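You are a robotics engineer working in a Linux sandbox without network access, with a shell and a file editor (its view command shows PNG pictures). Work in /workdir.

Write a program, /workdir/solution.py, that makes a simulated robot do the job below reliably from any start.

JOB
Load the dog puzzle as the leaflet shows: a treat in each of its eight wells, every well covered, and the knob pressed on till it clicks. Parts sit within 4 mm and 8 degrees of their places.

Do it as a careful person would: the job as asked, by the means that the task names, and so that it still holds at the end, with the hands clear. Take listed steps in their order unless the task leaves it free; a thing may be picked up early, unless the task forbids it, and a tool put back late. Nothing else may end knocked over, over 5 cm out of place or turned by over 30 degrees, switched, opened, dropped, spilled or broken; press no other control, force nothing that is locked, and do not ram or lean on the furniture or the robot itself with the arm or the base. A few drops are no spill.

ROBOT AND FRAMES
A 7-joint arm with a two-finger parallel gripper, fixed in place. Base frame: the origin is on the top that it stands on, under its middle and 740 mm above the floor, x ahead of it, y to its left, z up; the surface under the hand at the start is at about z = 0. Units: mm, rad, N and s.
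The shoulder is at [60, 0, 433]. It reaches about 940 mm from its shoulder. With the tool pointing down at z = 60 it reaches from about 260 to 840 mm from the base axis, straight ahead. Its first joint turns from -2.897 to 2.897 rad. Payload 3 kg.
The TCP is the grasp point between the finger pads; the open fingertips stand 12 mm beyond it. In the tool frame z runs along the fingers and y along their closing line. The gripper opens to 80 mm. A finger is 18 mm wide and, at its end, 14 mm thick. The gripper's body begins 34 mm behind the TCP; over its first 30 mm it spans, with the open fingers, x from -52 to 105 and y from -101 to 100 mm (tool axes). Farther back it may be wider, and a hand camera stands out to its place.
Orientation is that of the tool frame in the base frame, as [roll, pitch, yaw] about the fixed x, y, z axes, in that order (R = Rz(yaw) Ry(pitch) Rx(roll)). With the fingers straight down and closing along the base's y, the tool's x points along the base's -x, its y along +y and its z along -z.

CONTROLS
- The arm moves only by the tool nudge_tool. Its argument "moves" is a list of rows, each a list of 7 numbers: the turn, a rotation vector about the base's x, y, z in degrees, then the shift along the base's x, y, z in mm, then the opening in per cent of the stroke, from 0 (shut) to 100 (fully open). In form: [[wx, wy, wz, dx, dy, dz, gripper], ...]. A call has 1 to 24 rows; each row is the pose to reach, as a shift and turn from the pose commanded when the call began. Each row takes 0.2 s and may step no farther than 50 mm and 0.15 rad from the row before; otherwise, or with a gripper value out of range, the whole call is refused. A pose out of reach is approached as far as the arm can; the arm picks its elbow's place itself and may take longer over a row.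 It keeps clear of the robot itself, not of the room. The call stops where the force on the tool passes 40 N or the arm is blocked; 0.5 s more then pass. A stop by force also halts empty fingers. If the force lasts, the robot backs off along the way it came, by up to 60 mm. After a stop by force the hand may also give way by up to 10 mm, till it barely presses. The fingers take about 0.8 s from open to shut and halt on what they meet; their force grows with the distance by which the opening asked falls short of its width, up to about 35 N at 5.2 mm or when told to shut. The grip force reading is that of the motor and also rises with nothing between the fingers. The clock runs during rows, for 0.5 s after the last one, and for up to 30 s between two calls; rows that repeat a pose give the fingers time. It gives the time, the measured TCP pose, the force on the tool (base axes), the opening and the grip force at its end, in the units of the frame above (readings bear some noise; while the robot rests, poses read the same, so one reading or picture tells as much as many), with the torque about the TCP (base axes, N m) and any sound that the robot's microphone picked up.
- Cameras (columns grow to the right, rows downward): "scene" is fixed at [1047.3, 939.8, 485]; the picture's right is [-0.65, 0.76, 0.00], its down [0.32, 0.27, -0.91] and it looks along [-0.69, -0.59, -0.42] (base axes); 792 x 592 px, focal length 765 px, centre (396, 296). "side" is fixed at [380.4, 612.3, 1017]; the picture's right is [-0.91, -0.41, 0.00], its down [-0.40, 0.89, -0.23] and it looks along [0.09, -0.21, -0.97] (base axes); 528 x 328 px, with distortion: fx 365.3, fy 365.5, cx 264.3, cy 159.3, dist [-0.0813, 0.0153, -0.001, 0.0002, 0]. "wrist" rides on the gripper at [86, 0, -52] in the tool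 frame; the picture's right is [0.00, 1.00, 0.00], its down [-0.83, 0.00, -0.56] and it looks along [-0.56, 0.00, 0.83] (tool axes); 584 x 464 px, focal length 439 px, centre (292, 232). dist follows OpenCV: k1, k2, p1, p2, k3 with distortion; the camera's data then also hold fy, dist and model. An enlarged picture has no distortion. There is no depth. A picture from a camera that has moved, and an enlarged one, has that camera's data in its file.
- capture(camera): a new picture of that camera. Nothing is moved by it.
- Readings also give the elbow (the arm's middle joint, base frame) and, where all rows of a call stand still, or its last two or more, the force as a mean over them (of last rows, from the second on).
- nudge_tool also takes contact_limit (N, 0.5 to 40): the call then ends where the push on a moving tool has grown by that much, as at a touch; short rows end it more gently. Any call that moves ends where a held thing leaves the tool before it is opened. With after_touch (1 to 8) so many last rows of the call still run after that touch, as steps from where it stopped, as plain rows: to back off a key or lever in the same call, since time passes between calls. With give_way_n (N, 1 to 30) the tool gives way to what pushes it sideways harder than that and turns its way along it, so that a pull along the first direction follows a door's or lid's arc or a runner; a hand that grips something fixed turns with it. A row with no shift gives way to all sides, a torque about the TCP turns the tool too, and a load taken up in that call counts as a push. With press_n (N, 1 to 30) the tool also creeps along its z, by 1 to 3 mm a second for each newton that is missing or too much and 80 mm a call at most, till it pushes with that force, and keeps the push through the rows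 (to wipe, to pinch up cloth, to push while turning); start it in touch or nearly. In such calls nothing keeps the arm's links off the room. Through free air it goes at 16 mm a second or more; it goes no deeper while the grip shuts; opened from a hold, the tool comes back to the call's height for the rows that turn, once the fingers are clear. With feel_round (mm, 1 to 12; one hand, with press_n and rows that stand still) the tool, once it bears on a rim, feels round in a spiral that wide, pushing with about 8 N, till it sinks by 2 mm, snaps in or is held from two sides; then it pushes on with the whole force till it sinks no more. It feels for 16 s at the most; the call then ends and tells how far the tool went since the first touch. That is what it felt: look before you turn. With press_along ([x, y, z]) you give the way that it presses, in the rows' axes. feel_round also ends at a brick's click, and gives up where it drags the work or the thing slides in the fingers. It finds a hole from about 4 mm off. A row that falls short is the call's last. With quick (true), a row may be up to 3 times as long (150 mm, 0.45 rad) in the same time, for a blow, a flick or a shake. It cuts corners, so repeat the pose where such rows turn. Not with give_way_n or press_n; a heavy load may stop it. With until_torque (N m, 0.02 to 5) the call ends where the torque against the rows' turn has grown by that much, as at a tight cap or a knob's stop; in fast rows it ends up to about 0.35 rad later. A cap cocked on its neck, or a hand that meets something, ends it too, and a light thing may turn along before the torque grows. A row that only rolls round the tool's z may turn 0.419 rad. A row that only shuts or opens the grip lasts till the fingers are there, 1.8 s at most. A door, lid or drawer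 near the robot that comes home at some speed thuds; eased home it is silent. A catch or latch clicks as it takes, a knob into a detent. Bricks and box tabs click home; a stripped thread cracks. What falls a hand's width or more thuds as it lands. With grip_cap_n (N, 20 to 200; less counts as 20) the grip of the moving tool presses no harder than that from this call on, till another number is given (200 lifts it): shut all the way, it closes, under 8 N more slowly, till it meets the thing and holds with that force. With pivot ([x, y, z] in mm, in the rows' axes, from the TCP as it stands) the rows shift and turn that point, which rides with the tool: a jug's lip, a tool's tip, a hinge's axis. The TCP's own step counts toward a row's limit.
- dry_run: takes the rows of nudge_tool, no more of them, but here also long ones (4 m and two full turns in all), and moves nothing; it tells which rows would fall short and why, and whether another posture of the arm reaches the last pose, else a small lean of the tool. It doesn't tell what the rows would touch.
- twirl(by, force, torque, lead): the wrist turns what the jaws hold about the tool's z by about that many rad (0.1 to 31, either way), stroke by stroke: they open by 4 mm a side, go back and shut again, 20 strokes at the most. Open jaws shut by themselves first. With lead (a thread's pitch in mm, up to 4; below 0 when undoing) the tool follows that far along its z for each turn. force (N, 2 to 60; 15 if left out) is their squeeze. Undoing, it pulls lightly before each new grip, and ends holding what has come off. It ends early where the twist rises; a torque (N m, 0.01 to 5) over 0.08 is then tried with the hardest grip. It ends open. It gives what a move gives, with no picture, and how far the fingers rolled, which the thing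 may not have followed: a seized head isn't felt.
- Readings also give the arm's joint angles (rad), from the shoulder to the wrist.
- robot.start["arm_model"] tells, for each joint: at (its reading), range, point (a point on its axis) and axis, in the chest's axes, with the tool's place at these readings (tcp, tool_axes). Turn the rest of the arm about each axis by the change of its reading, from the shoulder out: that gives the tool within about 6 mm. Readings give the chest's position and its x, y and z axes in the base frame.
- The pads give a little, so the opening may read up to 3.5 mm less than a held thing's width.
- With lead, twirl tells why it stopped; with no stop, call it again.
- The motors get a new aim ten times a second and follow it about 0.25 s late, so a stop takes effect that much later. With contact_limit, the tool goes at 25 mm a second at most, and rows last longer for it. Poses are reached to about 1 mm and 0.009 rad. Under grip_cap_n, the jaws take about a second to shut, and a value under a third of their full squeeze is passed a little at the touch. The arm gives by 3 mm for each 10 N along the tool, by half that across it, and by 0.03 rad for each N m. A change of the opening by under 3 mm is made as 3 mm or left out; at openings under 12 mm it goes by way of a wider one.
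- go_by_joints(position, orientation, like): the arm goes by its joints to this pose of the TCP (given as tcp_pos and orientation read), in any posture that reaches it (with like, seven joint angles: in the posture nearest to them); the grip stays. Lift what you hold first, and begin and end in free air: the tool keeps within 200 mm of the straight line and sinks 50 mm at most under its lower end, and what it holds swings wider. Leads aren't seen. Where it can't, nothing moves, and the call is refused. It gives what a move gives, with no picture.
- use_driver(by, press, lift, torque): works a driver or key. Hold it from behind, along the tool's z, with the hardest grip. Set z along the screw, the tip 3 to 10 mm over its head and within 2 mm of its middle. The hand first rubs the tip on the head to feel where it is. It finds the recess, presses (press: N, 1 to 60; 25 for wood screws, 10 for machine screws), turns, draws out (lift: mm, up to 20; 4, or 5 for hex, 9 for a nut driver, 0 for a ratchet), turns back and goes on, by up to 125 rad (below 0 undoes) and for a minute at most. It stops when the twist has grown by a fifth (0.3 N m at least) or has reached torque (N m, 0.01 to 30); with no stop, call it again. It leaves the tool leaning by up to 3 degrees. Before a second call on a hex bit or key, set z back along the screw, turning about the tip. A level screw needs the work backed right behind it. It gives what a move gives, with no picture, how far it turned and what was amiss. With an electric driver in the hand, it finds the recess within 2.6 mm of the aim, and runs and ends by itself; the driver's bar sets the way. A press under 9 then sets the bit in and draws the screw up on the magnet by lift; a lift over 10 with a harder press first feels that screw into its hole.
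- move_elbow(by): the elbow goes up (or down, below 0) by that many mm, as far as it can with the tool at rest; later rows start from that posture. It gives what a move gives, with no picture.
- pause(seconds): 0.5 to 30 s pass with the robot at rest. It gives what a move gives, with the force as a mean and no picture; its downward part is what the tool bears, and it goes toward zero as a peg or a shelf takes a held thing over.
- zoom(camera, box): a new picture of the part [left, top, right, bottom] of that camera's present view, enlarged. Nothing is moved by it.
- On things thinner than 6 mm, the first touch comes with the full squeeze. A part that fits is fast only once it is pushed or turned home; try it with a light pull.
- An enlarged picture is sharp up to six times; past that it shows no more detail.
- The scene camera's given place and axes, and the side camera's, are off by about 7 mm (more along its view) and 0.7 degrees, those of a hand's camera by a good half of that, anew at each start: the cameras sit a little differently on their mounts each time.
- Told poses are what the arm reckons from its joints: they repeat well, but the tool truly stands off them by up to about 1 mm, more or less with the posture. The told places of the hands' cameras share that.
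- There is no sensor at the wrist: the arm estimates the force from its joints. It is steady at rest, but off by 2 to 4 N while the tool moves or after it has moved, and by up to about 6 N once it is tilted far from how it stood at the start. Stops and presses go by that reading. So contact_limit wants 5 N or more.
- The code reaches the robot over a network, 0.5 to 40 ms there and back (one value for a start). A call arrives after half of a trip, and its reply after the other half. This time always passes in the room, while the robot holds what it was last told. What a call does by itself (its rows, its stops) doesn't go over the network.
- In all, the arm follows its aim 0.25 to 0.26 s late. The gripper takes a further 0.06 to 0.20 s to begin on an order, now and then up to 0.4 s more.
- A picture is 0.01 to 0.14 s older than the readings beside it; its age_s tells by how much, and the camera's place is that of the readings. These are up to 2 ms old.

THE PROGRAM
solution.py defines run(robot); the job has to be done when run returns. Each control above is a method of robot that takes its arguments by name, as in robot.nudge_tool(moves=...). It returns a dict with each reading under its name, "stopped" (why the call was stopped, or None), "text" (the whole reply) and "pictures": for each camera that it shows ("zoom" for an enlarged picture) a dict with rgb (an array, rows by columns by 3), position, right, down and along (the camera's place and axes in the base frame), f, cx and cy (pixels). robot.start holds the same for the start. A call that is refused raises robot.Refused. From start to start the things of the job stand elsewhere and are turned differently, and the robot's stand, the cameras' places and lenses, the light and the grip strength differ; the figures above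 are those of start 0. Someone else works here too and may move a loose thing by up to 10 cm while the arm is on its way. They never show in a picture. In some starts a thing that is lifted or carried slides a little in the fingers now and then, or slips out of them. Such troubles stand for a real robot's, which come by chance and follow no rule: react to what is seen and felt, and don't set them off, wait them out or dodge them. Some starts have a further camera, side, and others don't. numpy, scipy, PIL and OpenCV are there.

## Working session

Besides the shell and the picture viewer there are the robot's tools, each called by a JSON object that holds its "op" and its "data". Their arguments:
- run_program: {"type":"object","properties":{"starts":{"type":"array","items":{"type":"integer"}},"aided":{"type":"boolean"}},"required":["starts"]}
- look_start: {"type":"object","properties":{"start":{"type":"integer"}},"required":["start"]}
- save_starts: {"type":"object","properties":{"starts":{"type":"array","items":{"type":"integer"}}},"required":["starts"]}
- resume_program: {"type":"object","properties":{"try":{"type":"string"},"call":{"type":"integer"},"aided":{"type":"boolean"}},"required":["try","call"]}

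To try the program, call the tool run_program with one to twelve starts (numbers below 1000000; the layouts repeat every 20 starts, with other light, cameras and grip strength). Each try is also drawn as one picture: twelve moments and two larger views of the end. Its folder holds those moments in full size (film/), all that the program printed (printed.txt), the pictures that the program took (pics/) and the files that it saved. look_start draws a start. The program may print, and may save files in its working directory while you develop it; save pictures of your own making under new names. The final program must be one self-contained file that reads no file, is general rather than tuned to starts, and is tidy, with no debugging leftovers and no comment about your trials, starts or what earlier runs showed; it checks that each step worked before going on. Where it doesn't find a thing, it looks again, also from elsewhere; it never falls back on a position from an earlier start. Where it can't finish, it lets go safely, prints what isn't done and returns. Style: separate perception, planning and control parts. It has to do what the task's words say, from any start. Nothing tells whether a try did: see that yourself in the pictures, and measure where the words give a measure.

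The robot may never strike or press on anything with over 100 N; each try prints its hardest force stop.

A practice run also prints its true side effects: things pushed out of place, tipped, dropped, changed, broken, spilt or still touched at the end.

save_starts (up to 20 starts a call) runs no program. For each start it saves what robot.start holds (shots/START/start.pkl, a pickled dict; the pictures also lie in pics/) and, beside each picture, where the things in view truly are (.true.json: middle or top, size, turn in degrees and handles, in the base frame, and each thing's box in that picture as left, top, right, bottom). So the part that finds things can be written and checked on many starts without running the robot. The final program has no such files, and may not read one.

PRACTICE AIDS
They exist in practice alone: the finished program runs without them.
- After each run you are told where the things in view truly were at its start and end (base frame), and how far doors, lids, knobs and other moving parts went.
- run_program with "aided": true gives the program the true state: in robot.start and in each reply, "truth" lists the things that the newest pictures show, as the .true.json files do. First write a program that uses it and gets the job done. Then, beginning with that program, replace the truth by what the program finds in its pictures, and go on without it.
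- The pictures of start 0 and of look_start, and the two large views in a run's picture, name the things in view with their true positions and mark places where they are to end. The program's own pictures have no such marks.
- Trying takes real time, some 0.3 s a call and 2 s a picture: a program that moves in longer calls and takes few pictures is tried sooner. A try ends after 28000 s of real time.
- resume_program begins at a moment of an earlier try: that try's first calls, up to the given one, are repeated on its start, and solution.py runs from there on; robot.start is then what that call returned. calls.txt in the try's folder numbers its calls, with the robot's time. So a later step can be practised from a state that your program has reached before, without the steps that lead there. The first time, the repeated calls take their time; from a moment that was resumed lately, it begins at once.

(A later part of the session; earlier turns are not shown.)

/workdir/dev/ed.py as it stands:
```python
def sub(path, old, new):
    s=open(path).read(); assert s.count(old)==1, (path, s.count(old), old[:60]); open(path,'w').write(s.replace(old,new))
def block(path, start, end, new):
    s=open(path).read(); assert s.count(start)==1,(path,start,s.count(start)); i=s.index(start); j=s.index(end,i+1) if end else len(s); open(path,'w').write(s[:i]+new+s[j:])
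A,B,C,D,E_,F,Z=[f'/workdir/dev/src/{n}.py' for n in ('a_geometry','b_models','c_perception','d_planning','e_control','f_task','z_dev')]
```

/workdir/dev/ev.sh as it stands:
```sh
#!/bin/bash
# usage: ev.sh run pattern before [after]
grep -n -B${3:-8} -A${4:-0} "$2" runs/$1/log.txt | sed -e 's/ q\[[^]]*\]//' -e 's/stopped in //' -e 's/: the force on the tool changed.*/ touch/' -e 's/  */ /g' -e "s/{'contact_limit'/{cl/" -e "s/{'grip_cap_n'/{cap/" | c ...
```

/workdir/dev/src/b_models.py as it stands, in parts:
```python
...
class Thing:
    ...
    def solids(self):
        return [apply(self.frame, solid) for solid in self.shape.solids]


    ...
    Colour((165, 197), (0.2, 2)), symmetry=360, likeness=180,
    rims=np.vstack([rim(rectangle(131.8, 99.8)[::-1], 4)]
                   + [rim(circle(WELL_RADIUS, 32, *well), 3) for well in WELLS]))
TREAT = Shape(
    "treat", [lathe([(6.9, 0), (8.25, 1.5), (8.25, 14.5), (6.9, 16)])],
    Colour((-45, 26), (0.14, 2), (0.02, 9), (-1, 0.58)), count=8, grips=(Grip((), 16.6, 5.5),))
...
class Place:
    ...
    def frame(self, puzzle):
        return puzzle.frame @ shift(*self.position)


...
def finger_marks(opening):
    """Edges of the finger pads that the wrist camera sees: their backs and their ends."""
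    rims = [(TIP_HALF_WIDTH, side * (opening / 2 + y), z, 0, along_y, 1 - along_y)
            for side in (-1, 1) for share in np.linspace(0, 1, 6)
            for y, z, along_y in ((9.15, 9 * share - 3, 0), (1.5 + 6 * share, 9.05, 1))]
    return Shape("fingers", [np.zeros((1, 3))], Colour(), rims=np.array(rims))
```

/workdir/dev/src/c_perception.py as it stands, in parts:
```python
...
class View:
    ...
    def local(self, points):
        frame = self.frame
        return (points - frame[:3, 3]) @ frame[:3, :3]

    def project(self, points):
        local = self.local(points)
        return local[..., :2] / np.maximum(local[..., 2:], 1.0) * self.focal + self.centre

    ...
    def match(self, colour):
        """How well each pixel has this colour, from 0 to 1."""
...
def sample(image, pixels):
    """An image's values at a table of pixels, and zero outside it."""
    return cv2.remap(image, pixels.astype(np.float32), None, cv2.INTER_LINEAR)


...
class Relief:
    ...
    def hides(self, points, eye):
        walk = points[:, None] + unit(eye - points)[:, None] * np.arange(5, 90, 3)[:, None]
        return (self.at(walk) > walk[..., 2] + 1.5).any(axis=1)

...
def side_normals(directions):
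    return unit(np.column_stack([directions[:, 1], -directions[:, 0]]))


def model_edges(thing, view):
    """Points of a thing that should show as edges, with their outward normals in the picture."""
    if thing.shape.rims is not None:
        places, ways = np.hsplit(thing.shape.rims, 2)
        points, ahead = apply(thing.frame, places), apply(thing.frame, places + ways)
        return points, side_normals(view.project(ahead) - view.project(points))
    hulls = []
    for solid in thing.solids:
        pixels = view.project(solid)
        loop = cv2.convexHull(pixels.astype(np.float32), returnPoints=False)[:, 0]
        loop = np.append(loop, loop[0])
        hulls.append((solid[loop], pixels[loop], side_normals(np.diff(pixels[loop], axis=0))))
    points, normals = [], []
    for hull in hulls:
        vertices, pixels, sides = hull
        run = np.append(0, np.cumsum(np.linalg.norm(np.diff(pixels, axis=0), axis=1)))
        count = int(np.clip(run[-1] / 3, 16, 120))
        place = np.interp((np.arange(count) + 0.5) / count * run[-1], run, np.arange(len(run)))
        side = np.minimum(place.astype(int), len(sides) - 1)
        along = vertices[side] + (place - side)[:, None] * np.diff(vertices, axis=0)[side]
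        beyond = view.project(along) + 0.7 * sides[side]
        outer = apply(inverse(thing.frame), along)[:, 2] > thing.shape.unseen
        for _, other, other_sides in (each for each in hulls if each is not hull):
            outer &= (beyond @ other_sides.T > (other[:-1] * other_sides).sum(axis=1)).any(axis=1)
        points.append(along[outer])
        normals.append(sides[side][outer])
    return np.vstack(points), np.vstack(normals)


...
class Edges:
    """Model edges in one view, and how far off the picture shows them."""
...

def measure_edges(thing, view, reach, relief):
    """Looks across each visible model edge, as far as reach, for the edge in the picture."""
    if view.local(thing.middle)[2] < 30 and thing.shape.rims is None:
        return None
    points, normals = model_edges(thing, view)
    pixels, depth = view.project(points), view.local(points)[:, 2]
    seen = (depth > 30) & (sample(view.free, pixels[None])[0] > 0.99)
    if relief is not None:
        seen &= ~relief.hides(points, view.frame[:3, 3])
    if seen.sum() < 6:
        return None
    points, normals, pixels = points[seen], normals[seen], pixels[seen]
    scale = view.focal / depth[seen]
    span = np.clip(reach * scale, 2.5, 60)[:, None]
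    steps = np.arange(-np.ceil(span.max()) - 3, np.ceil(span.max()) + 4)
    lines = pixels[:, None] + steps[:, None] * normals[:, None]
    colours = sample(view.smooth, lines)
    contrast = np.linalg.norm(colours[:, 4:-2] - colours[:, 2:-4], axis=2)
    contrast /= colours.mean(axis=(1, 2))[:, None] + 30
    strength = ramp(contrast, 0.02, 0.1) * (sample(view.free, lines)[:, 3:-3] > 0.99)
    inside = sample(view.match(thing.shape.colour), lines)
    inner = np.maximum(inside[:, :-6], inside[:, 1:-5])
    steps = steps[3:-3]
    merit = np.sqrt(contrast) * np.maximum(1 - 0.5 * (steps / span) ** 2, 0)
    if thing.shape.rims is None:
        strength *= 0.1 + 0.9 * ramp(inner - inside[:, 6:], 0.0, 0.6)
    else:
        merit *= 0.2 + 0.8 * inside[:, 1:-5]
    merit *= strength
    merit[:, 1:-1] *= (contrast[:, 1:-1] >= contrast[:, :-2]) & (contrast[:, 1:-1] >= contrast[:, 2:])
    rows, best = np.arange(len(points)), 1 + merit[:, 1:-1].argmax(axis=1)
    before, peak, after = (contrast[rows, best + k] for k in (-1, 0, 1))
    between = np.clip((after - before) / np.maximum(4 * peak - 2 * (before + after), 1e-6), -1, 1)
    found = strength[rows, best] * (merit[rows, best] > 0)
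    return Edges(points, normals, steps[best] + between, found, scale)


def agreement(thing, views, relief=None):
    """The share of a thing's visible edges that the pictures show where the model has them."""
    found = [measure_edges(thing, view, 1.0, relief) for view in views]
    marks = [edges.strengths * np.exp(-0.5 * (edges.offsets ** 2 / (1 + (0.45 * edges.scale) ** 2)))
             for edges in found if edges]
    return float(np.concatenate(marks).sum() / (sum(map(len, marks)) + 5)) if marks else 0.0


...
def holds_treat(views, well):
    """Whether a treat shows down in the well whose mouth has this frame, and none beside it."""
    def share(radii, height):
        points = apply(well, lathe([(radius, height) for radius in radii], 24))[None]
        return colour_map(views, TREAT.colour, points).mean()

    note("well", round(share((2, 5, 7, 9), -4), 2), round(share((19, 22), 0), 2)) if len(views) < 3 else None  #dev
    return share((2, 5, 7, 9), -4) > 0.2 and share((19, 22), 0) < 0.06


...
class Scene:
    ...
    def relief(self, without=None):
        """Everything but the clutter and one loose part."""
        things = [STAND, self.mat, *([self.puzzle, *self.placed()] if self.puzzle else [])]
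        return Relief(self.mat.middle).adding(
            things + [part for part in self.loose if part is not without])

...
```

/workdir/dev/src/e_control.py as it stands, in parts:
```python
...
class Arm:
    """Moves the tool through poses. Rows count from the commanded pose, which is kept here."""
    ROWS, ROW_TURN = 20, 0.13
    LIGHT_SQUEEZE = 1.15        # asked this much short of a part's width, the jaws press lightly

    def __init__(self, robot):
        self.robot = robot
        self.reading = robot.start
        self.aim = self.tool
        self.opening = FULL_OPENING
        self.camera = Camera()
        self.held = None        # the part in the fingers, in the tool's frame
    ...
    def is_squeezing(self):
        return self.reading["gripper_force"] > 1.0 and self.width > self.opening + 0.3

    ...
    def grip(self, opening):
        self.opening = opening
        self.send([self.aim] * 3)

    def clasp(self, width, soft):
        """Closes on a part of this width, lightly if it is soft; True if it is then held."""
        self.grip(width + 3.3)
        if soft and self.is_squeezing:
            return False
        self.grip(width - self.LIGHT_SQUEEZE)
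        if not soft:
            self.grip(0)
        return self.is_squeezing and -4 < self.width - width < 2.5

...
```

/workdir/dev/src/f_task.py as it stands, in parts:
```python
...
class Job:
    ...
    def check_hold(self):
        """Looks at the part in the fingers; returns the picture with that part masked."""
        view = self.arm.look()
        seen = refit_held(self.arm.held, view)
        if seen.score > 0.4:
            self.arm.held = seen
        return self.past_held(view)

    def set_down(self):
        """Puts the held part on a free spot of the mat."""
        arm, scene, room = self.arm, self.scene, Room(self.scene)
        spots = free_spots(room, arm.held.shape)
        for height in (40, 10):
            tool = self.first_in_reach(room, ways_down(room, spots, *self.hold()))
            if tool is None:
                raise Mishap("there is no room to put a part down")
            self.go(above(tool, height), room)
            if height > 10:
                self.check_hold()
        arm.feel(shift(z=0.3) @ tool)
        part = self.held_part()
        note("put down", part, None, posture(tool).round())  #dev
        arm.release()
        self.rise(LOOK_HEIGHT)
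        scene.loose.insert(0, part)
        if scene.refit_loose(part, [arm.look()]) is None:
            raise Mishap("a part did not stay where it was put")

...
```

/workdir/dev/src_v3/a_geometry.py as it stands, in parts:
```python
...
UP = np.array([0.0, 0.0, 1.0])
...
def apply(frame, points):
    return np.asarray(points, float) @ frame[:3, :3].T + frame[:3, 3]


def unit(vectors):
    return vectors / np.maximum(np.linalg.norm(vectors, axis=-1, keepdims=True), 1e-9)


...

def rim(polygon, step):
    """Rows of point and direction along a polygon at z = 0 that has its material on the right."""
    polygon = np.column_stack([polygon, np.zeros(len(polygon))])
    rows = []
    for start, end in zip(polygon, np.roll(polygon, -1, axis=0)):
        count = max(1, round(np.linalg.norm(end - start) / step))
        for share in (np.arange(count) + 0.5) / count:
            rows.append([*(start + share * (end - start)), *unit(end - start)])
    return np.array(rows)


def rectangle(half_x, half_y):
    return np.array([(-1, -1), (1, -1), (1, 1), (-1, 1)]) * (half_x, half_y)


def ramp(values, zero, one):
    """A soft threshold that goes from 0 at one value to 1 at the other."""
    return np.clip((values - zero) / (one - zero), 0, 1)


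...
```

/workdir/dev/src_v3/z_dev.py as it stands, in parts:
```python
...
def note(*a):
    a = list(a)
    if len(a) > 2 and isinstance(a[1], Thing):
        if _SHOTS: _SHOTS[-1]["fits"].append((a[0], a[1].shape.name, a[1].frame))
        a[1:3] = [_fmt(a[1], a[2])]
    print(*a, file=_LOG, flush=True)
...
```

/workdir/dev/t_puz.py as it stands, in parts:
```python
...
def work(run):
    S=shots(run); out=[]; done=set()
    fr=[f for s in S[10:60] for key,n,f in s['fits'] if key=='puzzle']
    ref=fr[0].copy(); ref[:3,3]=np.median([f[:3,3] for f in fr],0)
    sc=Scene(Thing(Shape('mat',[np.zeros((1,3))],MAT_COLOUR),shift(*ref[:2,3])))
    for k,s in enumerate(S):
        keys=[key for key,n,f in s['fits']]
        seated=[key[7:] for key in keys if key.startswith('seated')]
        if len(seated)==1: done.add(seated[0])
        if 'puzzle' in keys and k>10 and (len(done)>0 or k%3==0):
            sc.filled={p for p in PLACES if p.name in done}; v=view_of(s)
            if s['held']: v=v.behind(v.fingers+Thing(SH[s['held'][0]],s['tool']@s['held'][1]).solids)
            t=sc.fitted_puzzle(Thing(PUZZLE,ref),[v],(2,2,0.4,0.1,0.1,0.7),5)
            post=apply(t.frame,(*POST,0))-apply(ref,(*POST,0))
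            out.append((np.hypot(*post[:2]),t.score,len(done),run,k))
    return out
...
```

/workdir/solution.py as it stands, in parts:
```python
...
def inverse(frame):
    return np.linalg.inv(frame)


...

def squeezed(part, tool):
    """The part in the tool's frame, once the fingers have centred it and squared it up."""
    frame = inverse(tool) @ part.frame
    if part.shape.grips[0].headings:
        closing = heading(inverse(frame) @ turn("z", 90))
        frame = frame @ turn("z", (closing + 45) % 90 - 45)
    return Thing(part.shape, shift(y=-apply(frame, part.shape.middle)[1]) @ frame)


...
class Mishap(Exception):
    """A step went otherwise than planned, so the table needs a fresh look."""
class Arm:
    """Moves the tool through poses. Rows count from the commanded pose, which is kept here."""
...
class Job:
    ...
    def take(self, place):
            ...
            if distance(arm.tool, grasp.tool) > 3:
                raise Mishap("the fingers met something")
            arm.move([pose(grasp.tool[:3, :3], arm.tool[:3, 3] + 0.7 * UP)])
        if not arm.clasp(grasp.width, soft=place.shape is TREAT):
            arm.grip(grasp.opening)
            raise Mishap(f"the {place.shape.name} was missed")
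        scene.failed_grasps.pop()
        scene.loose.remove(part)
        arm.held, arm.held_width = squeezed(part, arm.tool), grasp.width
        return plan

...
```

```bash
cd /workdir && cat > /tmp/e7.py <<'EOF'
exec(open('/workdir/dev/ed.py').read())
sub(A,'''def rim(polygon, step):
    """Rows of point and direction along a polygon at z = 0 that has its material on the right."""''','''def rim(polygon, step, wall=0.0):
    """Rows of point, direction and wall height along a polygon with its material on the right."""''')
sub(A,'*unit(end - start)])','*unit(end - start), wall])')
sub(B,'rim(rectangle(131.8, 99.8)[::-1], 4)','rim(rectangle(131.8, 99.8)[::-1], 4, wall=24)')
sub(B,'0, along_y, 1 - along_y)','0, along_y, 1 - along_y, 0)')
sub(C,'''def model_edges(thing, view):
    """Points of a thing that should show as edges, with their outward normals in the picture."""
    if thing.shape.rims is not None:
        places, ways = np.hsplit(thing.shape.rims, 2)
        points, ahead = apply(thing.frame, places), apply(thing.frame, places + ways)
        return points, side_normals(view.project(ahead) - view.project(points))
    hulls = []
''','''def rim_edges(thing, view):
    """Points on a thing's rims, their outward normals in the picture, and how far out along
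    these the foot of the wall under them shows."""
    places, ways, walls = np.hsplit(thing.shape.rims, (3, 6))
    pixels, ahead, feet = (view.project(apply(thing.frame, places + offset))
                           for offset in (0, ways, -walls * UP))
    normals = side_normals(ahead - pixels)
    return apply(thing.frame, places), normals, np.maximum(((feet - pixels) * normals).sum(axis=1), 0)


def outline_edges(thing, view):
    """The same for the outline of a thing's solids."""
    hulls = []
''')
sub(C,'''    return np.vstack(points), np.vstack(normals)
''','''    return np.vstack(points), np.vstack(normals), np.zeros(sum(map(len, points)))
''')
block(C,'def measure_edges','def agreement','''def measure_edges(thing, view, reach, relief):
    """Looks across each visible model edge, as far as reach, for the edge in the picture.

    Of a wall that shows as a narrow strip, either its top or its foot may be what is found.
    """
    by_outline = thing.shape.rims is None
    if by_outline and view.local(thing.middle)[2] < 30:
        return None
    points, normals, feet = (outline_edges if by_outline else rim_edges)(thing, view)
    pixels, depth = view.project(points), view.local(points)[:, 2]
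    seen = (depth > 30) & (sample(view.free, pixels[None])[0] > 0.99)
    if relief is not None:
        seen &= ~relief.hides(points, view.frame[:3, 3])
    if seen.sum() < 6:
        return None
    points, normals, pixels, feet = points[seen], normals[seen], pixels[seen], feet[seen]
    scale = view.focal / depth[seen]
    span = np.clip(reach * scale, 2.5, 60)[:, None]
    feet = (feet * (feet < np.minimum(12 * scale, 50)))[:, None]
    steps = np.arange(-np.ceil(span.max()) - 3, np.ceil((span + feet).max()) + 4)
    lines = pixels[:, None] + steps[:, None] * normals[:, None]
    colours, inside = sample(view.smooth, lines), sample(view.match(thing.shape.colour), lines)
    contrast = np.linalg.norm(colours[:, 4:-2] - colours[:, 2:-4], axis=2)
    contrast /= colours.mean(axis=(1, 2))[:, None] + 30
    strength = ramp(contrast, 0.02, 0.1) * (sample(view.free, lines)[:, 3:-3] > 0.99)
    if by_outline:
        inner = np.maximum(inside[:, :-6], inside[:, 1:-5])
        strength *= 0.1 + 0.9 * ramp(inner - inside[:, 6:], 0.0, 0.6)
    offsets = steps[3:-3] - feet * (steps[3:-3] > feet / 2)
    merit = strength * np.sqrt(contrast) * np.maximum(1 - 0.5 * (offsets / span) ** 2, 0)
    if not by_outline:
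        merit *= 0.2 + 0.8 * inside[:, 1:-5]
    merit[:, 1:-1] *= contrast[:, 1:-1] >= np.maximum(contrast[:, :-2], contrast[:, 2:])
    rows, best = np.arange(len(points)), 1 + merit[:, 1:-1].argmax(axis=1)
    before, peak, after = (contrast[rows, best + k] for k in (-1, 0, 1))
    fine = np.clip((after - before) / np.maximum(4 * peak - 2 * (before + after), 1e-6), -1, 1)
    found = strength[rows, best] * (merit[rows, best] > 0)
    return Edges(points, normals, offsets[rows, best] + fine, found, scale)


''')
sub(C,'''    note("well", round''','''    note("well", round''')
sub(C,'return share((2, 5, 7, 9), -4) > 0.2 and','return share((2, 5, 7, 9), -4) > 0.08 and')
sub(E_,'''        self.grip(width - self.LIGHT_SQUEEZE)
        if not soft:
            self.grip(0)
''','''        self.grip(width - self.LIGHT_SQUEEZE if soft else 0)
''')
sub(E_,'LIGHT_SQUEEZE = 1.15 ','LIGHT_SQUEEZE = 1.1  ')
sub(E_,'self.reading["gripper_force"] > 1.0 and self.width > self.opening + 0.3','self.reading["gripper_force"] > 1.0 and self.width > 5')
sub(F,'''            if height > 10:
                self.check_hold()''','''            if height > 10 and arm.held.shape is not TREAT:
                self.check_hold()''')
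EOF
python3 /tmp/e7.py; sed -i "s/^runs=.*/runs=[d[5:] for a in sys.argv[1:] for d in sorted(glob.glob(f'runs\/{a}_*'))]/; s/if len(seated)==1: done.add(seated\[0\])/if len(seated)==1 and 'slider' in seated[0]: done.add(seated[0]); continue\n        if len(seated)==1: done.add(seated[0])/" dev/t_puz.py; python3 dev/t_puz.py 017 021 022 | sed 's/np.float64//g'
```

```text
0 0 186 err [0.3, 0.58, 0.99] score [0.79, 0.89, 0.94]
1 3 170 err [0.39, 0.79, 1.92] score [0.0, 0.79, 0.93]
4 6 212 err [0.41, 0.76, 1.35] score [0.67, 0.89, 0.93]
7 8 152 err [0.35, 0.81, 1.36] score [0.8, 0.88, 0.93]
[((1.9), 0.9, 1, '022_start60', 66), ((1.7), 0.9, 1, '022_start60', 64), ((1.4), 0.91, 7, '022_start67', 102), ((1.4), 0.95, 5, '022_start69', 97), ((1.3), 0.93, 6, '022_start62', 130)]
```

```bash
cd /workdir && echo "print([(round(r[0],1),round(r[1],2),*r[2:]) for r in sorted(R,key=lambda r:r[1])[:8]])" >> dev/t_puz.py && python3 dev/t_puz.py 017 021 022 | tail -1 | sed 's/np.float64//g'; grep -H "^puzzle" runs/02[12]*/log.txt | awk '{for(i=1;i<=NF;i++) if($i=="sc") print $(i+1),$1}' | sort -n | head -8
```

```text
[((0.0), 0.0, 2, '021_start59', 81), ((0.4), 0.58, 2, '021_start56', 69), ((0.2), 0.64, 2, '021_start55', 76), ((0.2), 0.67, 5, '017_start48', 84), ((0.2), 0.68, 2, '022_start60', 75), ((0.1), 0.69, 5, '022_start68', 84), ((0.4), 0.71, 5, '022_start63', 100), ((0.8), 0.72, 1, '022_start60', 67)]
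0.69 runs/022_start62/log.txt:puzzle
0.70 runs/022_start62/log.txt:puzzle
0.71 runs/022_start62/log.txt:puzzle
0.71 runs/022_start62/log.txt:puzzle
0.72 runs/022_start62/log.txt:puzzle
0.76 runs/022_start62/log.txt:puzzle
0.77 runs/022_start62/log.txt:puzzle
0.78 runs/021_start59/log.txt:puzzle
```

```bash
cd /workdir && cat > /tmp/e8.py <<'EOF'
exec(open('/workdir/dev/ed.py').read())
sub(D,'''def squeezed(part, tool):
    """The part in the tool's frame, once the fingers have centred it and squared it up."""
    frame = inverse(tool) @ part.frame
    if part.shape.grips[0].headings:''','''def squeezed(part, tool, fully):
    """The part in the tool's frame, centred by the fingers and, if they closed fully, squared up."""
    frame = inverse(tool) @ part.frame
    if fully and part.shape.grips[0].headings:''')
sub(F,'''        arm.held, arm.held_width = squeezed(part, arm.tool), grasp.width
''','''        arm.held, arm.held_width = squeezed(part, arm.tool, arm.width < grasp.width), grasp.width
''')
EOF
python3 /tmp/e8.py
cat > dev/src/z_drop.py <<'EOF'


_DROPS = {"treat": 2, "slider": 2, "stop block": 2, "cup": 2, "bone": 1, "knob": 2}
_RNG = {}
_send = Arm.send
def _dropping(self, poses, **options):
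    rng = _RNG.setdefault("r", np.random.default_rng(int(abs(self.robot.start["pictures"]["scene"]["position"][0]) * 10)))
    if self.held is not None and _DROPS[self.held.shape.name] > 0 and not options and len(poses) > 3 \
            and np.hypot(*(poses[-1] - self.aim)[:2, 3]) > 60 and (self.held.shape is not TREAT or rng.random() < 0.4):
        _DROPS[self.held.shape.name] -= 1
        k = int(rng.integers(0, len(poses) - 1))
        rows = self.rows(poses[:k + 3])
        for r in rows[k:]: r[6] = 100 * (self.held_width + 8) / 80
        self.reading = self.robot.nudge_tool(moves=rows)
        self.aim = self.tool; self.opening = self.held_width + 8
        name, self.held = self.held.shape.name, None
        note("DROP", name, self.aim[:3, 3].round(), self.reading.get("heard", ""))
        _STATE["dropped"] = name
        raise Mishap(f"the {name} slipped out")
    return _send(self, poses, **options)
Arm.send = _dropping
_note_scene = note_scene
def note_scene(scene):
    _note_scene(scene)
    name = _STATE.pop("dropped", None)
    key = {"treat": "treat", "slider": "sliding", "stop block": "block", "cup": "cup", "bone": "bone", "knob": "knob"}.get(name)
    if key:
        note("TRUTH", *[{k: v for k, v in t.items() if k not in ("box", "size", "name", "camera", "picture")} for t in _STATE["truth"] if key in t["name"]][:3])
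_look = Arm.look
def _looking(self):
    capture = self.robot.capture
    class R:
        def capture(_, **k):
            r = capture(**k); _STATE["truth"] = r.get("truth") or []; return r
    robot, self.robot = self.robot, R()
    try: return _look(self)
    finally: self.robot = robot
Arm.look = _looking
EOF
cat > dev/build.py <<'EOF'
import sys
src=''.join(open(f'/workdir/dev/src/{n}.py').read() for n in ('a_geometry','b_models','c_perception','d_planning','e_control','f_task'))
if 'final' in sys.argv: src=''.join(l for l in src.splitlines(True) if not l.rstrip().endswith('#dev'))
else: src+=open('/workdir/dev/src/z_dev.py').read()
if 'drop' in sys.argv: src+=open('/workdir/dev/src/z_drop.py').read()
compile(src,'solution.py','exec'); open('/workdir/solution.py','w').write(src); print(src.count('\n'),'lines')
EOF
python3 dev/build.py drop
```

```text
1946 lines
```

{"op": "run_program", "data": {"starts": [60,61,65], "aided": true}}

```text
start 60: the program ran to its end; ended at 886 s after 492 calls; force stops 0; side effects: w treat broken; w treat broken; w treat broken; w treat broken; picture: runs/023_start60/film.png
truly, at the start (base frame, mm): dog puzzle base middle [410.0, 355.0, 34.0], turned -180.0 degrees; meaty dog treat middle [700.0, 393.0, 8.0], turned -78.0 degrees; meaty dog treat middle [559.0, 230.0, 16.0], turned 13.0 degrees; meaty dog treat middle [520.0, 225.0, 16.0], turned -48.0 degrees; meaty dog treat middle [644.0, 258.0, 16.0], turned -99.0 degrees; meaty dog treat middle [591.0, 448.0, 16.0], turned -171.0 degrees; meaty dog treat middle [610.0, 191.0, 8.0], turned 30.0 degrees; meaty dog treat middle [457.0, 211.0, 8.0], turned 111.0 degrees; meaty dog treat middle [696.0, 286.0, 8.0], turned -86.0 degrees; sliding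 cover middle [705.0, 507.0, 18.0], turned -60.0 degrees; sliding cover middle [540.0, 508.0, 22.0], turned -180.0 degrees; stop block middle [453.0, 551.0, 24.0], turned -1.0 degrees; hiding cup middle [179.0, 257.0, 30.0], turned -46.0 degrees; hiding cup middle [200.0, 350.0, 30.0], turned -180.0 degrees; hiding cup middle [200.0, 430.0, 30.0], turned -180.0 degrees; swivel bone middle [184.0, 534.0, 15.0], turned 55.0 degrees
truly, at the end (base frame, mm): dog puzzle base middle [410.0, 355.0, 34.0], turned -180.0 degrees; meaty dog treat middle [700.0, 394.0, 8.0], turned -79.0 degrees; meaty dog treat middle [559.0, 230.0, 16.0], turned 13.0 degrees; meaty dog treat middle [520.0, 225.0, 16.0], turned -48.0 degrees; meaty dog treat middle [643.0, 258.0, 16.0], turned -103.0 degrees; meaty dog treat middle [591.0, 448.0, 16.0], turned -172.0 degrees; meaty dog treat middle [610.0, 190.0, 8.0], turned 30.0 degrees; meaty dog treat middle [457.0, 211.0, 8.0], turned 111.0 degrees; meaty dog treat middle [696.0, 286.0, 8.0], turned -86.0 degrees; sliding cover middle [705.0, 507.0, 18.0], turned -60.0 degrees; sliding cover middle [540.0, 508.0, 22.0], turned -180.0 degrees; stop block middle [453.0, 551.0, 24.0], turned -1.0 degrees; hiding cup middle [179.0, 257.0, 30.0], turned -46.0 degrees; hiding cup middle [200.0, 350.0, 30.0], turned -180.0 degrees; hiding cup middle [200.0, 430.0, 30.0], turned -180.0 degrees; swivel bone middle [184.0, 534.0, 15.0], turned 55.0 degrees
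Looking again: the treat was missed.
Looking again: the treat was missed.
Looking again: the treat was missed.
Looking again: the treat was missed.
Looking again: the fingers met something.
Looking again: the treat was missed.
Looking again: the treat was missed.
Looking again: the treat was missed.
Looking again: the treat was missed.
Stopping: the treat 1 failed too often.
Not done: treat 1, treat 2, treat 3, treat 4, treat 5, treat 6, treat 7, treat 8, left slider, right slider, stop block, cup 1, cup 2, cup 3, bone, knob

start 61: the program ran to its end; ended at 1079 s after 612 calls; force stops 0; side effects: none; picture: runs/023_start61/film.png
truly, at the start (base frame, mm): dog puzzle base middle [355.0, 490.0, 34.0], turned 90.0 degrees; meaty dog treat middle [227.0, 301.0, 16.0], turned 144.0 degrees; meaty dog treat middle [335.0, 193.0, 8.0], turned 176.0 degrees; meaty dog treat middle [221.0, 359.0, 16.0], turned -37.0 degrees; meaty dog treat middle [384.0, 195.0, 8.0], turned 76.0 degrees; meaty dog treat middle [461.0, 197.0, 8.0], turned -68.0 degrees; meaty dog treat middle [519.0, 272.0, 16.0], turned -135.0 degrees; meaty dog treat middle [248.0, 254.0, 16.0], turned 38.0 degrees; meaty dog treat middle [464.0, 283.0, 16.0], turned -58.0 degrees; sliding cover middle [518.0, 204.0, 18.0], turned 72.0 degrees; sliding cover middle [508.0, 360.0, 22.0], turned 90.0 degrees; stop block middle [547.0, 455.0, 24.0], turned -128.0 degrees; hiding cup middle [246.0, 705.0, 30.0], turned 110.0 degrees; hiding cup middle [350.0, 700.0, 30.0], turned 90.0 degrees; hiding cup middle [441.0, 701.0, 30.0], turned -141.0 degrees; swivel bone middle [515.0, 650.0, 15.0], turned 90.0 degrees
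truly, at the end (base frame, mm): dog puzzle base middle [355.0, 490.0, 34.0], turned 90.0 degrees; meaty dog treat middle [315.0, 463.0, 22.0], turned 137.0 degrees; meaty dog treat middle [335.0, 193.0, 8.0], turned 176.0 degrees; meaty dog treat middle [272.0, 379.0, 42.0], turned -63.0 degrees; meaty dog treat middle [384.0, 195.0, 8.0], turned 76.0 degrees; meaty dog treat middle [461.0, 197.0, 8.0], turned -68.0 degrees; meaty dog treat middle [519.0, 272.0, 16.0], turned -136.0 degrees; meaty dog treat middle [416.0, 437.0, 22.0], turned 41.0 degrees; meaty dog treat middle [316.0, 389.0, 22.0], turned -81.0 degrees; sliding cover middle [518.0, 204.0, 18.0], turned 72.0 degrees; sliding cover middle [508.0, 360.0, 22.0], turned 90.0 degrees; stop block middle [547.0, 455.0, 24.0], turned -128.0 degrees; hiding cup middle [246.0, 705.0, 30.0], turned 110.0 degrees; hiding cup middle [350.0, 700.0, 30.0], turned 90.0 degrees; hiding cup middle [441.0, 701.0, 30.0], turned -141.0 degrees; swivel bone middle [515.0, 650.0, 15.0], turned 90.0 degrees
Looking again: the treat slipped out.
Looking again: the treat slipped out.
Looking again: the treat has moved.
Looking again: the treat has moved.
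Looking again: the treat has moved.
Looking again: the treat has moved.
Looking again: the treat has moved.
Looking again: the treat has moved.
Looking again: the treat has moved.
Looking again: the treat has moved.
Looking again: the treat has moved.
Looking again: the treat has moved.
Stopping: the treat 4 failed too often.
Not done: treat 4, treat 5, treat 6, treat 7, treat 8, left slider, right slider, stop block, cup 1, cup 2, cup 3, bone, knob

start 65: the program ran to its end; ended at 1365 s after 910 calls; force stops 0; side effects: none; picture: runs/023_start65/film.png
truly, at the start (base frame, mm): dog puzzle base middle [401.0, 166.0, 34.0], turned 85.0 degrees; meaty dog treat middle [708.0, 189.0, 8.0], turned 168.0 degrees; meaty dog treat middle [648.0, 131.0, 16.0], turned 114.0 degrees; meaty dog treat middle [626.0, 47.0, 8.0], turned 53.0 degrees; meaty dog treat middle [626.0, 94.0, 16.0], turned 22.0 degrees; meaty dog treat middle [716.0, 274.0, 8.0], turned 98.0 degrees; meaty dog treat middle [538.0, 61.0, 9.0], turned 163.0 degrees; meaty dog treat middle [586.0, 89.0, 16.0], turned 73.0 degrees; meaty dog treat middle [708.0, 337.0, 8.0], turned -122.0 degrees; sliding cover middle [559.0, 279.0, 22.0], turned 86.0 degrees; sliding cover middle [540.0, 358.0, 22.0], turned -180.0 degrees; stop block middle [450.0, 362.0, 24.0], turned -180.0 degrees; hiding cup middle [222.0, 106.0, 30.0], turned -30.0 degrees; hiding cup middle [200.0, 200.0, 30.0], turned -180.0 degrees; hiding cup middle [200.0, 280.0, 30.0], turned -180.0 degrees; swivel bone middle [263.0, 384.0, 15.0], turned -148.0 degrees
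truly, at the end (base frame, mm): dog puzzle base middle [401.0, 166.0, 34.0], turned 85.0 degrees; meaty dog treat middle [354.0, 68.0, 22.0], turned -151.0 degrees; meaty dog treat middle [461.0, 161.0, 22.0], turned 120.0 degrees; meaty dog treat middle [456.0, 108.0, 22.0], turned 58.0 degrees; meaty dog treat middle [338.0, 207.0, 22.0], turned 45.0 degrees; meaty dog treat middle [360.0, 143.0, 22.0], turned 167.0 degrees; meaty dog treat middle [396.0, 234.0, 22.0], turned -123.0 degrees; meaty dog treat middle [344.0, 268.0, 22.0], turned 113.0 degrees; meaty dog treat middle [466.0, 212.0, 22.0], turned -128.0 degrees; sliding cover middle [465.0, 213.0, 48.0], turned 85.0 degrees; sliding cover middle [456.0, 108.0, 47.0], turned 85.0 degrees; stop block middle [581.0, 189.0, 24.0], turned 90.0 degrees; hiding cup middle [222.0, 106.0, 30.0], turned -30.0 degrees; hiding cup middle [200.0, 200.0, 30.0], turned -180.0 degrees; hiding cup middle [200.0, 280.0, 30.0], turned -180.0 degrees; swivel bone middle [263.0, 384.0, 15.0], turned -148.0 degrees
Looking again: the treat slipped out.
Looking again: the treat slipped out.
Looking again: the slider slipped out.
Looking again: the slider slipped out.
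Looking again: the stop block slipped out.
Looking again: the stop block has moved.
Looking again: the stop block slipped out.
Looking again: no stop block was found.
Looking again: no stop block was found.
Looking again: no stop block was found.
Looking again: no stop block was found.
Looking again: no stop block was found.
Looking again: no stop block was found.
Stopping: the stop block failed too often.
Not done: stop block, cup 1, cup 2, cup 3, bone, knob
```

```bash
cd /workdir && W=175 dev/ev.sh 023_start60 "was missed" 5 0 | head -30; echo; W=140 dev/ev.sh 022_start60 "'contact_limit': 8" 0 2 | head -8
```

```text
59- mv t57 [610. 190.8 42. ] e[0.2 0.6 0.1] 0.2 F[-1.3, -1.0, 0.3] w35.0/0.0 
60- mv t59 [609.9 190.7 18. ] e[-0.4 -0.2 0.3] 0.2 F[-0.2, -2.9, 0.3] w35.0/0.1 {cl: 8} 
61- mv t60 [609.9 190.7 18. ] e[-0.5 -0.2 0.3] 0.2 F[-0.3, -2.9, 0.2] w19.9/0.0 
62- mv t62 [609.9 190.7 18. ] e[-0.4 -0.3 0.2] 0.2 F[-0.2, -2.8, 0.3] w15.8/0.0 
63- mv t64 [609.9 190.7 18. ] e[-0.5 -0.3 0.2] 0.2 F[-0.3, -2.8, 0.3] w34.8/0.0 
64:MISHAP the treat was missed
--
127- mv t128 [699.9 394.3 41.8] e[-0. 0.5 -0. ] 0.1 F[-0.3, 1.2, -0.8] w34.8/0.1 
128- mv t130 [699.9 394.2 17.8] e[-0. 0.3 -0. ] 0.2 F[-0.5, -0.2, 0.7] w34.8/0.1 {cl: 8} 
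129- mv t132 [699.9 394.2 17.8] e[-0. 0.4 -0.1] 0.2 F[-0.5, -0.2, 0.7] w19.8/0.1 
130- mv t134 [699.9 394.2 17.8] e[-0. 0.4 -0.1] 0.2 F[-0.5, -0.2, 0.7] w15.4/0.2 
131- mv t136 [699.9 394.2 17.8] e[-0. 0.4 -0.1] 0.2 F[-0.4, -0.2, 0.6] w34.4/0.0 
132:MISHAP the treat was missed
--
221- mv t242 [590.8 448.6 50.2] e[0.2 0.2 0.3] 0.3 F[0.0, -0.6, -1.2] w34.4/0.1 
222- mv t244 [590.8 448.6 26.1] e[0.1 0. 0.1] 0.1 F[-0.1, -0.9, -0.5] w34.4/0.1 {cl: 8} 
223- mv t245 [590.8 448.6 26.1] e[0.2 0.1 0.3] 0.1 F[0.0, -0.9, -0.4] w19.4/0.0 
224- mv t246 [590.8 448.6 26.1] e[0.2 0.1 0.2] 0.1 F[0.0, -0.9, -0.4] w12.2/28.5 STOP row 3: the held thing left the tool; the commanded pose is now the measured one
225- mv t248 [591. 448.7 26.3] e[0. 0. 0.] 0.0 F[0.0, -0.9, -0.3] w35.0/0.1 
226:MISHAP the treat was missed
--
308- mv t351 [558.7 230.8 49.5] e[-0.3 0.3 -0.1] 0.2 F[0.2, 0.1, -0.7] w35.0/0.0 
309- mv t353 [558.8 230.6 25.6] e[ 0.1 0. -0. ] 0.2 F[-0.3, -1.3, -0.6] w35.0/0.1 {cl: 8} 
310- mv t354 [558.8 230.6 25.6] e[ 0.1 0. -0. ] 0.2 F[-0.3, -1.2, -0.6] w19.9/0.1 
311- mv t355 [558.8 230.6 25.6] e[ 0.1 0. -0.1] 0.2 F[-0.4, -1.3, -0.5] w11.8/28.0 STOP row 2: the held thing left the tool; the commanded pose is now the measured one
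312- mv t356 [558.9 230.6 25.5] e[0. 0. 0.] 0.0 F[-0.3, -1.2, -0.5] w34.8/0.1 
313:MISHAP the treat was missed
--
475- mv t552 [643.9 258.6 50. ] e[0.1 0.1 0.1] 0.3 F[-0.4, 0.2, -1.0] w34.8/0.2 
476- mv t554 [643.9 258.5 25.9] e[-0.3 0.3 0.6] 0.2 F[-0.8, -1.0, -1.3] w34.8/0.1 {cl: 8} 

59: mv t62 [609.8 191. 17.4] e[-0.4 -0.2 0.5] 0.2 F[-0.2, -0.4, -0.6] w35.0/0.2 {cl: 8} 
60- mv t63 [609.8 191. 17.4] e[-0.5 -0.3 0.5] 0.3 F[0.1, -0.6, -0.8] w19.9/0.1 
61- mv t64 [609.8 191. 17.4] e[-0.5 -0.3 0.4] 0.3 F[0.1, -0.5, -0.8] w16.0/4.7 
--
91: mv t89 [699.6 394.3 17.5] e[ 0.1 -0.1 -0.1] 0.3 F[0.6, 0.0, -0.7] w35.0/0.1 {cl: 8} 
92- mv t91 [699.6 394.3 17.5] e[ 0.1 -0.1 -0.1] 0.2 F[0.6, 0.0, -0.7] w19.9/0.0 
93- mv t92 [699.6 394.3 17.5] e[ 0.1 -0.1 -0.1] 0.3 F[0.5, 0.0, -0.7] w16.0/4.5 
--
```

```bash
cd /workdir && grep -n "contact_limit" runs/023_start60/calls.txt | head -4 | cut -c1-200; grep -h "^plan treat 1" runs/023_start60/log.txt | head -12 | cut -c1-130; cat > dev/grip2.py <<'EOF'
import numpy as np, collections
def run(robot):
    def g(w,n=3,**o): return robot.nudge_tool(moves=[[0,0,0,0,0,0,w/0.8]]*n,**o)
    for name,count,fn in VARIANTS(g):
        out=[]
        for i in range(count):
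            g(26.6); r=fn()
            out.append((r["gripper_width"],r["gripper_force"],bool(r["stopped"])))
            if sum(o[2] or o[1]>22 for o in out)>=3: break
        ok=[o for o in out if not o[2] and o[1]>1]
        print(name,len(ok),'w',dict(sorted(collections.Counter(o[0] for o in ok).items())),'F',ok and (min(o[1] for o in ok),max(o[1] for o in ok)),'BAD',[o for o in out if o not in ok][:6])
    g(30)
EOF
cp dev/grip2.py solution.py; cat >> solution.py <<'EOF'
def VARIANTS(g):
    return [(f"two {a}",30,lambda a=a:(g(19.9),g(a))[1]) for a in (15.3,15.2,15.1,15.0,14.9,15.4)]+[(f"two {a}",30,lambda a=a:(g(19.9),g(a))[1]) for a in (14.1,13.8)]
EOF
```

```text
plan treat 1 [609. 191.   8.] cost 0.4/1.3  [ 19. 582.  18.  86.   0.  -0.] [ 35. 550.  48.  98.  -0.  -0.] 34.6
plan treat 1 [610. 191.   8.] cost 0.0/1.0  [ 19. 582.  18.  86.   0.  -0.] [ 35. 550.  48. 102.  -0.  -0.] 34.6
plan treat 1 [610. 191.   8.] cost 0.0/0.9  [ 19. 582.  18.  86.   0.  -0.] [ 35. 550.  48. 100.  -0.  -0.] 34.6
plan treat 1 [700. 394.   8.] cost 2.1/3.0  [ 32. 752.  17. 163.   0.   0.] [ 35. 550.  47. 154.  -0.  -0.] 34.6
plan treat 1 [700. 394.   8.] cost 1.5/2.4  [ 32. 752.  18. 163.   0.   0.] [ 35. 550.  47. 156.  -0.  -0.] 34.6
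plan treat 1 [700. 394.   8.] cost 1.4/2.4  [ 32. 752.  18. 163.   0.   0.] [ 35. 550.  47. 157.  -0.  -0.] 34.6
plan treat 1 [591. 449.  16.] cost 0.1/0.9  [ 40. 695.  26. 125.   0.   0.] [ 35. 550.  47. 127.   0.  -0.] 34.6
plan treat 1 [591. 449.  16.] cost 0.0/0.8  [ 40. 695.  26. 125.   0.   0.] [ 35. 550.  47. 120.   0.  -0.] 34.6
plan treat 1 [591. 449.  17.] cost 0.0/0.8  [ 40. 695.  26. 125.   0.   0.] [ 35. 550.  47. 127.   0.  -0.] 34.6
plan treat 1 [559. 230.  14.] cost 0.1/1.0  [ 25. 550.  24. 125.   0.   0.] [ 35. 550.  47. 119.  -0.  -0.] 34.6
plan treat 1 [559. 231.  16.] cost 0.0/0.8  [ 25. 550.  26. 125.   0.   0.] [ 35. 550.  47. 120.  -0.  -0.] 34.6
plan treat 1 [559. 231.  16.] cost 0.0/0.8  [ 25. 549.  26. 125.   0.   0.] [ 35. 550.  47. 131.  -0.  -0.] 34.6
```

```bash
cd /workdir && sed -n 50,66p runs/023_start60/calls.txt | cut -c1-150
```

```text
50 82.7 s capture
51 84.2 s nudge_tool
52 84.3 s capture
53 87.4 s nudge_tool
54 87.4 s capture
55 89.0 s nudge_tool
56 89.0 s capture
57 95.2 s nudge_tool
58 96.8 s nudge_tool
59 97.6 s move_elbow
60 97.7 s capture
61 102.5 s nudge_tool
62 105.2 s nudge_tool
63 105.3 s capture
64 120.6 s dry_run
65 123.8 s nudge_tool
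66 123.8 s capture
```

```bash
cd /workdir && sed -n 36,46p runs/023_start60/calls.txt | cut -c1-150
```

```text
36 63.8 s nudge_tool
37 65.3 s nudge_tool
38 69.4 s nudge_tool
39 69.5 s capture
40 71.0 s nudge_tool
41 71.1 s capture
42 75.9 s nudge_tool
43 76.8 s move_elbow
44 76.8 s capture
45 78.4 s nudge_tool
46 79.2 s move_elbow
```

```bash
cd /workdir && sed -n 29,36p runs/023_start60/calls.txt | cut -c1-150
```

```text
29 54.1 s capture
30 55.1 s dry_run
31 56.0 s nudge_tool
32 57.1 s nudge_tool
33 59.1 s nudge_tool
34 60.4 s nudge_tool
35 62.5 s nudge_tool
36 63.8 s nudge_tool
```

{"op": "resume_program", "data": {"try": "023_start60", "call": 33}}

```text
start 60: the program ran to its end; ended at 1029 s after 721 calls; force stops 0; side effects: w treat broken; picture: runs/024_start60/film.png
truly, at the start (base frame, mm): dog puzzle base middle [410.0, 355.0, 34.0], turned -180.0 degrees; meaty dog treat middle [700.0, 393.0, 8.0], turned -78.0 degrees; meaty dog treat middle [559.0, 230.0, 16.0], turned 13.0 degrees; meaty dog treat middle [520.0, 225.0, 16.0], turned -48.0 degrees; meaty dog treat middle [644.0, 258.0, 16.0], turned -99.0 degrees; meaty dog treat middle [591.0, 448.0, 16.0], turned -171.0 degrees; meaty dog treat middle [610.0, 191.0, 8.0], turned 30.0 degrees; meaty dog treat middle [457.0, 211.0, 8.0], turned 111.0 degrees; meaty dog treat middle [696.0, 286.0, 8.0], turned -86.0 degrees; sliding cover middle [705.0, 507.0, 18.0], turned -60.0 degrees; sliding cover middle [540.0, 508.0, 22.0], turned -180.0 degrees; stop block middle [453.0, 551.0, 24.0], turned -1.0 degrees; hiding cup middle [179.0, 257.0, 30.0], turned -46.0 degrees; hiding cup middle [200.0, 350.0, 30.0], turned -180.0 degrees; hiding cup middle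 [200.0, 430.0, 30.0], turned -180.0 degrees; swivel bone middle [184.0, 534.0, 15.0], turned 55.0 degrees
truly, at the end (base frame, mm): dog puzzle base middle [410.0, 355.0, 34.0], turned -180.0 degrees; meaty dog treat middle [700.0, 393.0, 8.0], turned -78.0 degrees; meaty dog treat middle [559.0, 230.0, 16.0], turned 13.0 degrees; meaty dog treat middle [520.0, 225.0, 16.0], turned -48.0 degrees; meaty dog treat middle [644.0, 258.0, 16.0], turned -99.0 degrees; meaty dog treat middle [591.0, 448.0, 16.0], turned -171.0 degrees; meaty dog treat middle [610.0, 191.0, 8.0], turned 24.0 degrees; meaty dog treat middle [457.0, 211.0, 8.0], turned 111.0 degrees; meaty dog treat middle [696.0, 286.0, 8.0], turned -86.0 degrees; sliding cover middle [705.0, 507.0, 18.0], turned -60.0 degrees; sliding cover middle [540.0, 508.0, 22.0], turned -180.0 degrees; stop block middle [453.0, 551.0, 24.0], turned -1.0 degrees; hiding cup middle [179.0, 257.0, 30.0], turned -46.0 degrees; hiding cup middle [200.0, 350.0, 30.0], turned -180.0 degrees; hiding cup middle [200.0, 430.0, 30.0], turned -180.0 degrees; swivel bone middle [184.0, 534.0, 15.0], turned 55.0 degrees
two 15.3 30 w {16.0: 30} F (3.9, 5.0) BAD []
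two 15.2 0 w {} F [] BAD [(12.0, 31.1, True), (14.8, 0.1, False), (14.8, 0.1, False), (14.8, 0.1, False), (14.8, 0.0, False), (14.8, 0.0, False)]
two 15.1 0 w {} F [] BAD [(14.8, 0.0, False), (14.8, 0.1, False), (14.8, 0.0, False), (14.8, 0.0, False), (14.8, 0.1, False), (14.8, 0.1, False)]
two 15.0 0 w {} F [] BAD [(14.8, 0.0, False), (14.8, 0.0, False), (14.8, 0.1, False), (14.8, 0.1, False), (14.8, 0.1, False), (14.8, 0.2, False)]
two 14.9 0 w {} F [] BAD [(14.8, 0.1, False), (14.8, 0.1, False), (14.8, 0.1, False), (14.8, 0.0, False), (14.8, 0.2, False), (14.8, 0.0, False)]
two 15.4 0 w {} F [] BAD [(16.0, 0.1, False), (16.0, 0.1, False), (16.0, 0.0, False), (16.0, 0.0, False), (16.0, 0.1, False), (16.0, 0.1, False)]
two 14.1 0 w {} F [] BAD [(14.1, 0.4, False), (14.1, 0.1, False), (14.1, 0.3, False), (14.1, 0.1, False), (14.1, 0.1, False), (14.1, 0.1, False)]
two 13.8 0 w {} F [] BAD [(14.1, 0.1, False), (14.1, 0.1, False), (14.1, 0.0, False), (14.1, 0.2, False), (14.1, 0.1, False), (14.1, 0.1, False)]
```

```bash
cd /workdir && grep -o "w[0-9.]*/[3-5][0-9]\.[0-9]" runs/022_start60/log.txt | sort | uniq -c | sort -rn | head -3; cat > dev/grip3.py <<'EOF'
import numpy as np, collections
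def run(robot):
    st={"r":robot.start}
    def g(w,n=3,dz=0,**o):
        st["r"]=robot.nudge_tool(moves=[[0,0,0,0,0,dz,w/0.8]]*n,**o); return st["r"]
    def mv(w,x=None,y=None,z=None):
        p=np.array(st["r"]["tcp_pos"]); d=np.array([0 if v is None else v-p[i] for i,v in enumerate((x,y,z))])
        st["r"]=robot.nudge_tool(moves=[[0,0,0,*(d*min(k,14)/14).tolist(),w/0.8] for k in range(1,17)])
    def goto(x,y,z): mv(39,z=120); mv(39,x,y); mv(39,x,y,z)
    def f(r): return f'{r["gripper_width"]}/{r["gripper_force"]}'+("L" if r["stopped"] else "")
    def p(s=1): return robot.pause(seconds=s)
    TEST(g,goto,f,p)
    g(39)
EOF
cp dev/grip3.py solution.py; cat >> solution.py <<'EOF'
def TEST(g,goto,f,p):
    goto(200,430,52)
    for ask in (19.85,19.3):
      for n in (3,1):
        out=[]
        for i in range(20):
            g(31); t0=g(24.3)["clock"]; r=g(ask,n); out.append(f(r)+(f'({r["clock"]-t0:.1f})>'+f(p()) if n==1 else ''))
        print(ask,n,*out)
EOF
```

```text
      6 w22.8/42.5
      6 w13.1/43.6
      3 w19.2/42.1
```

{"op": "resume_program", "data": {"try": "023_start60", "call": 33}}

```text
start 60: the program ran to its end; ended at 452 s after 284 calls; force stops 1, the hardest at 40 N; side effects: none; picture: runs/025_start60/film.png
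truly, at the start (base frame, mm): dog puzzle base middle [410.0, 355.0, 34.0], turned -180.0 degrees; meaty dog treat middle [700.0, 393.0, 8.0], turned -78.0 degrees; meaty dog treat middle [559.0, 230.0, 16.0], turned 13.0 degrees; meaty dog treat middle [520.0, 225.0, 16.0], turned -48.0 degrees; meaty dog treat middle [644.0, 258.0, 16.0], turned -99.0 degrees; meaty dog treat middle [591.0, 448.0, 16.0], turned -171.0 degrees; meaty dog treat middle [610.0, 191.0, 8.0], turned 30.0 degrees; meaty dog treat middle [457.0, 211.0, 8.0], turned 111.0 degrees; meaty dog treat middle [696.0, 286.0, 8.0], turned -86.0 degrees; sliding cover middle [705.0, 507.0, 18.0], turned -60.0 degrees; sliding cover middle [540.0, 508.0, 22.0], turned -180.0 degrees; stop block middle [453.0, 551.0, 24.0], turned -1.0 degrees; hiding cup middle [179.0, 257.0, 30.0], turned -46.0 degrees; hiding cup middle [200.0, 350.0, 30.0], turned -180.0 degrees; hiding cup middle [200.0, 430.0, 30.0], turned -180.0 degrees; swivel bone middle [184.0, 534.0, 15.0], turned 55.0 degrees
truly, at the end (base frame, mm): dog puzzle base middle [410.0, 355.0, 34.0], turned -180.0 degrees; meaty dog treat middle [700.0, 393.0, 8.0], turned -78.0 degrees; meaty dog treat middle [559.0, 230.0, 16.0], turned 13.0 degrees; meaty dog treat middle [520.0, 225.0, 16.0], turned -48.0 degrees; meaty dog treat middle [644.0, 258.0, 16.0], turned -99.0 degrees; meaty dog treat middle [591.0, 448.0, 16.0], turned -171.0 degrees; meaty dog treat middle [610.0, 191.0, 8.0], turned 30.0 degrees; meaty dog treat middle [457.0, 211.0, 8.0], turned 111.0 degrees; meaty dog treat middle [696.0, 286.0, 8.0], turned -86.0 degrees; sliding cover middle [706.0, 507.0, 18.0], turned -60.0 degrees; sliding cover middle [540.0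, 508.0, 22.0], turned -180.0 degrees; stop block middle [453.0, 551.0, 24.0], turned -1.0 degrees; hiding cup middle [179.0, 257.0, 30.0], turned -46.0 degrees; hiding cup middle [200.0, 350.0, 30.0], turned -180.0 degrees; hiding cup middle [200.0, 428.0, 30.0], turned -179.0 degrees; swivel bone middle [184.0, 534.0, 15.0], turned 55.0 degrees
19.85 3 19.8/10.5 19.0/38.3 19.8/10.2 19.8/10.1 19.2/38.7 19.8/10.0 19.0/38.2 19.8/10.1 19.0/39.1 19.8/14.2 20.3/2.3 19.8/13.7 19.2/38.1 19.8/13.7 20.3/3.2 19.6/13.6 19.0/38.9 19.8/13.5 20.1/2.4 19.8/13.1
19.85 1 20.1/2.6(0.9)>20.1/2.3 19.8/13.5(1.2)>19.8/13.5 19.2/38.6L(1.1)>19.2/38.7 19.8/12.9(1.1)>19.8/13.9 19.2/38.4L(1.0)>19.2/38.9 19.8/13.2(1.1)>19.8/13.6 19.2/38.6L(0.9)>19.2/39.3 19.8/12.7(1.1)>19.8/13.4 19.2/39.1L(1.0)>19.4/39.5 19.8/13.2(1.2)>19.8/13.4 19.8/13.8L(1.1)>19.8/14.1 19.8/14.2L(0.9)>19.8/14.3 19.8/14.6L(1.0)>19.8/14.5 19.8/14.1L(0.9)>19.8/14.5 19.8/13.5L(1.0)>19.8/13.6 19.2/41.0L(1.0)>19.4/41.8 19.8/13.5(0.9)>19.8/13.3 19.8/14.3L(1.1)>19.8/14.3 19.4/41.5L(1.2)>19.4/41.3 19.8/13.5(1.1)>19.8/12.9
19.3 3 19.2/42.9L 19.2/43.0L 19.2/42.7L 19.2/42.8L 19.4/43.8L 19.2/42.6L 19.2/43.3L 19.2/42.9L 19.2/43.2L 19.2/42.6L 19.4/43.0L 19.4/43.4L 19.2/43.0L 19.2/43.1L 19.4/42.8L 19.2/42.8L 20.3/5.3L 19.2/42.9L 19.2/43.5L 19.4/43.1L
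19.3 1 19.2/43.2(1.4)>19.4/42.6 19.4/42.7(1.1)>19.4/43.2 19.2/42.7L(1.4)>19.4/42.3 19.2/43.1(1.1)>19.4/42.8 19.4/43.1L(1.4)>19.4/43.2 19.8/20.7(0.8)>19.4/43.6 19.8/16.1(0.9)>19.4/43.1 19.4/43.7L(1.4)>19.4/43.2 19.8/16.0(0.7)>19.4/43.2 19.4/43.2L(1.4)>19.4/43.1 19.8/20.6(0.8)>19.4/42.8 19.8/20.4(0.9)>19.4/43.1 19.4/43.2L(1.4)>19.4/43.3 19.8/20.2(0.7)>19.4/43.1 19.4/43.1L(1.4)>19.4/43.1 19.4/42.5(1.2)>19.4/42.8 19.4/42.9L(1.4)>19.4/42.6 19.2/42.9L(1.3)>19.4/43.3 19.4/43.0L(1.5)>19.4/43.4 19.4/43.1(1.1)>19.4/42.9
```

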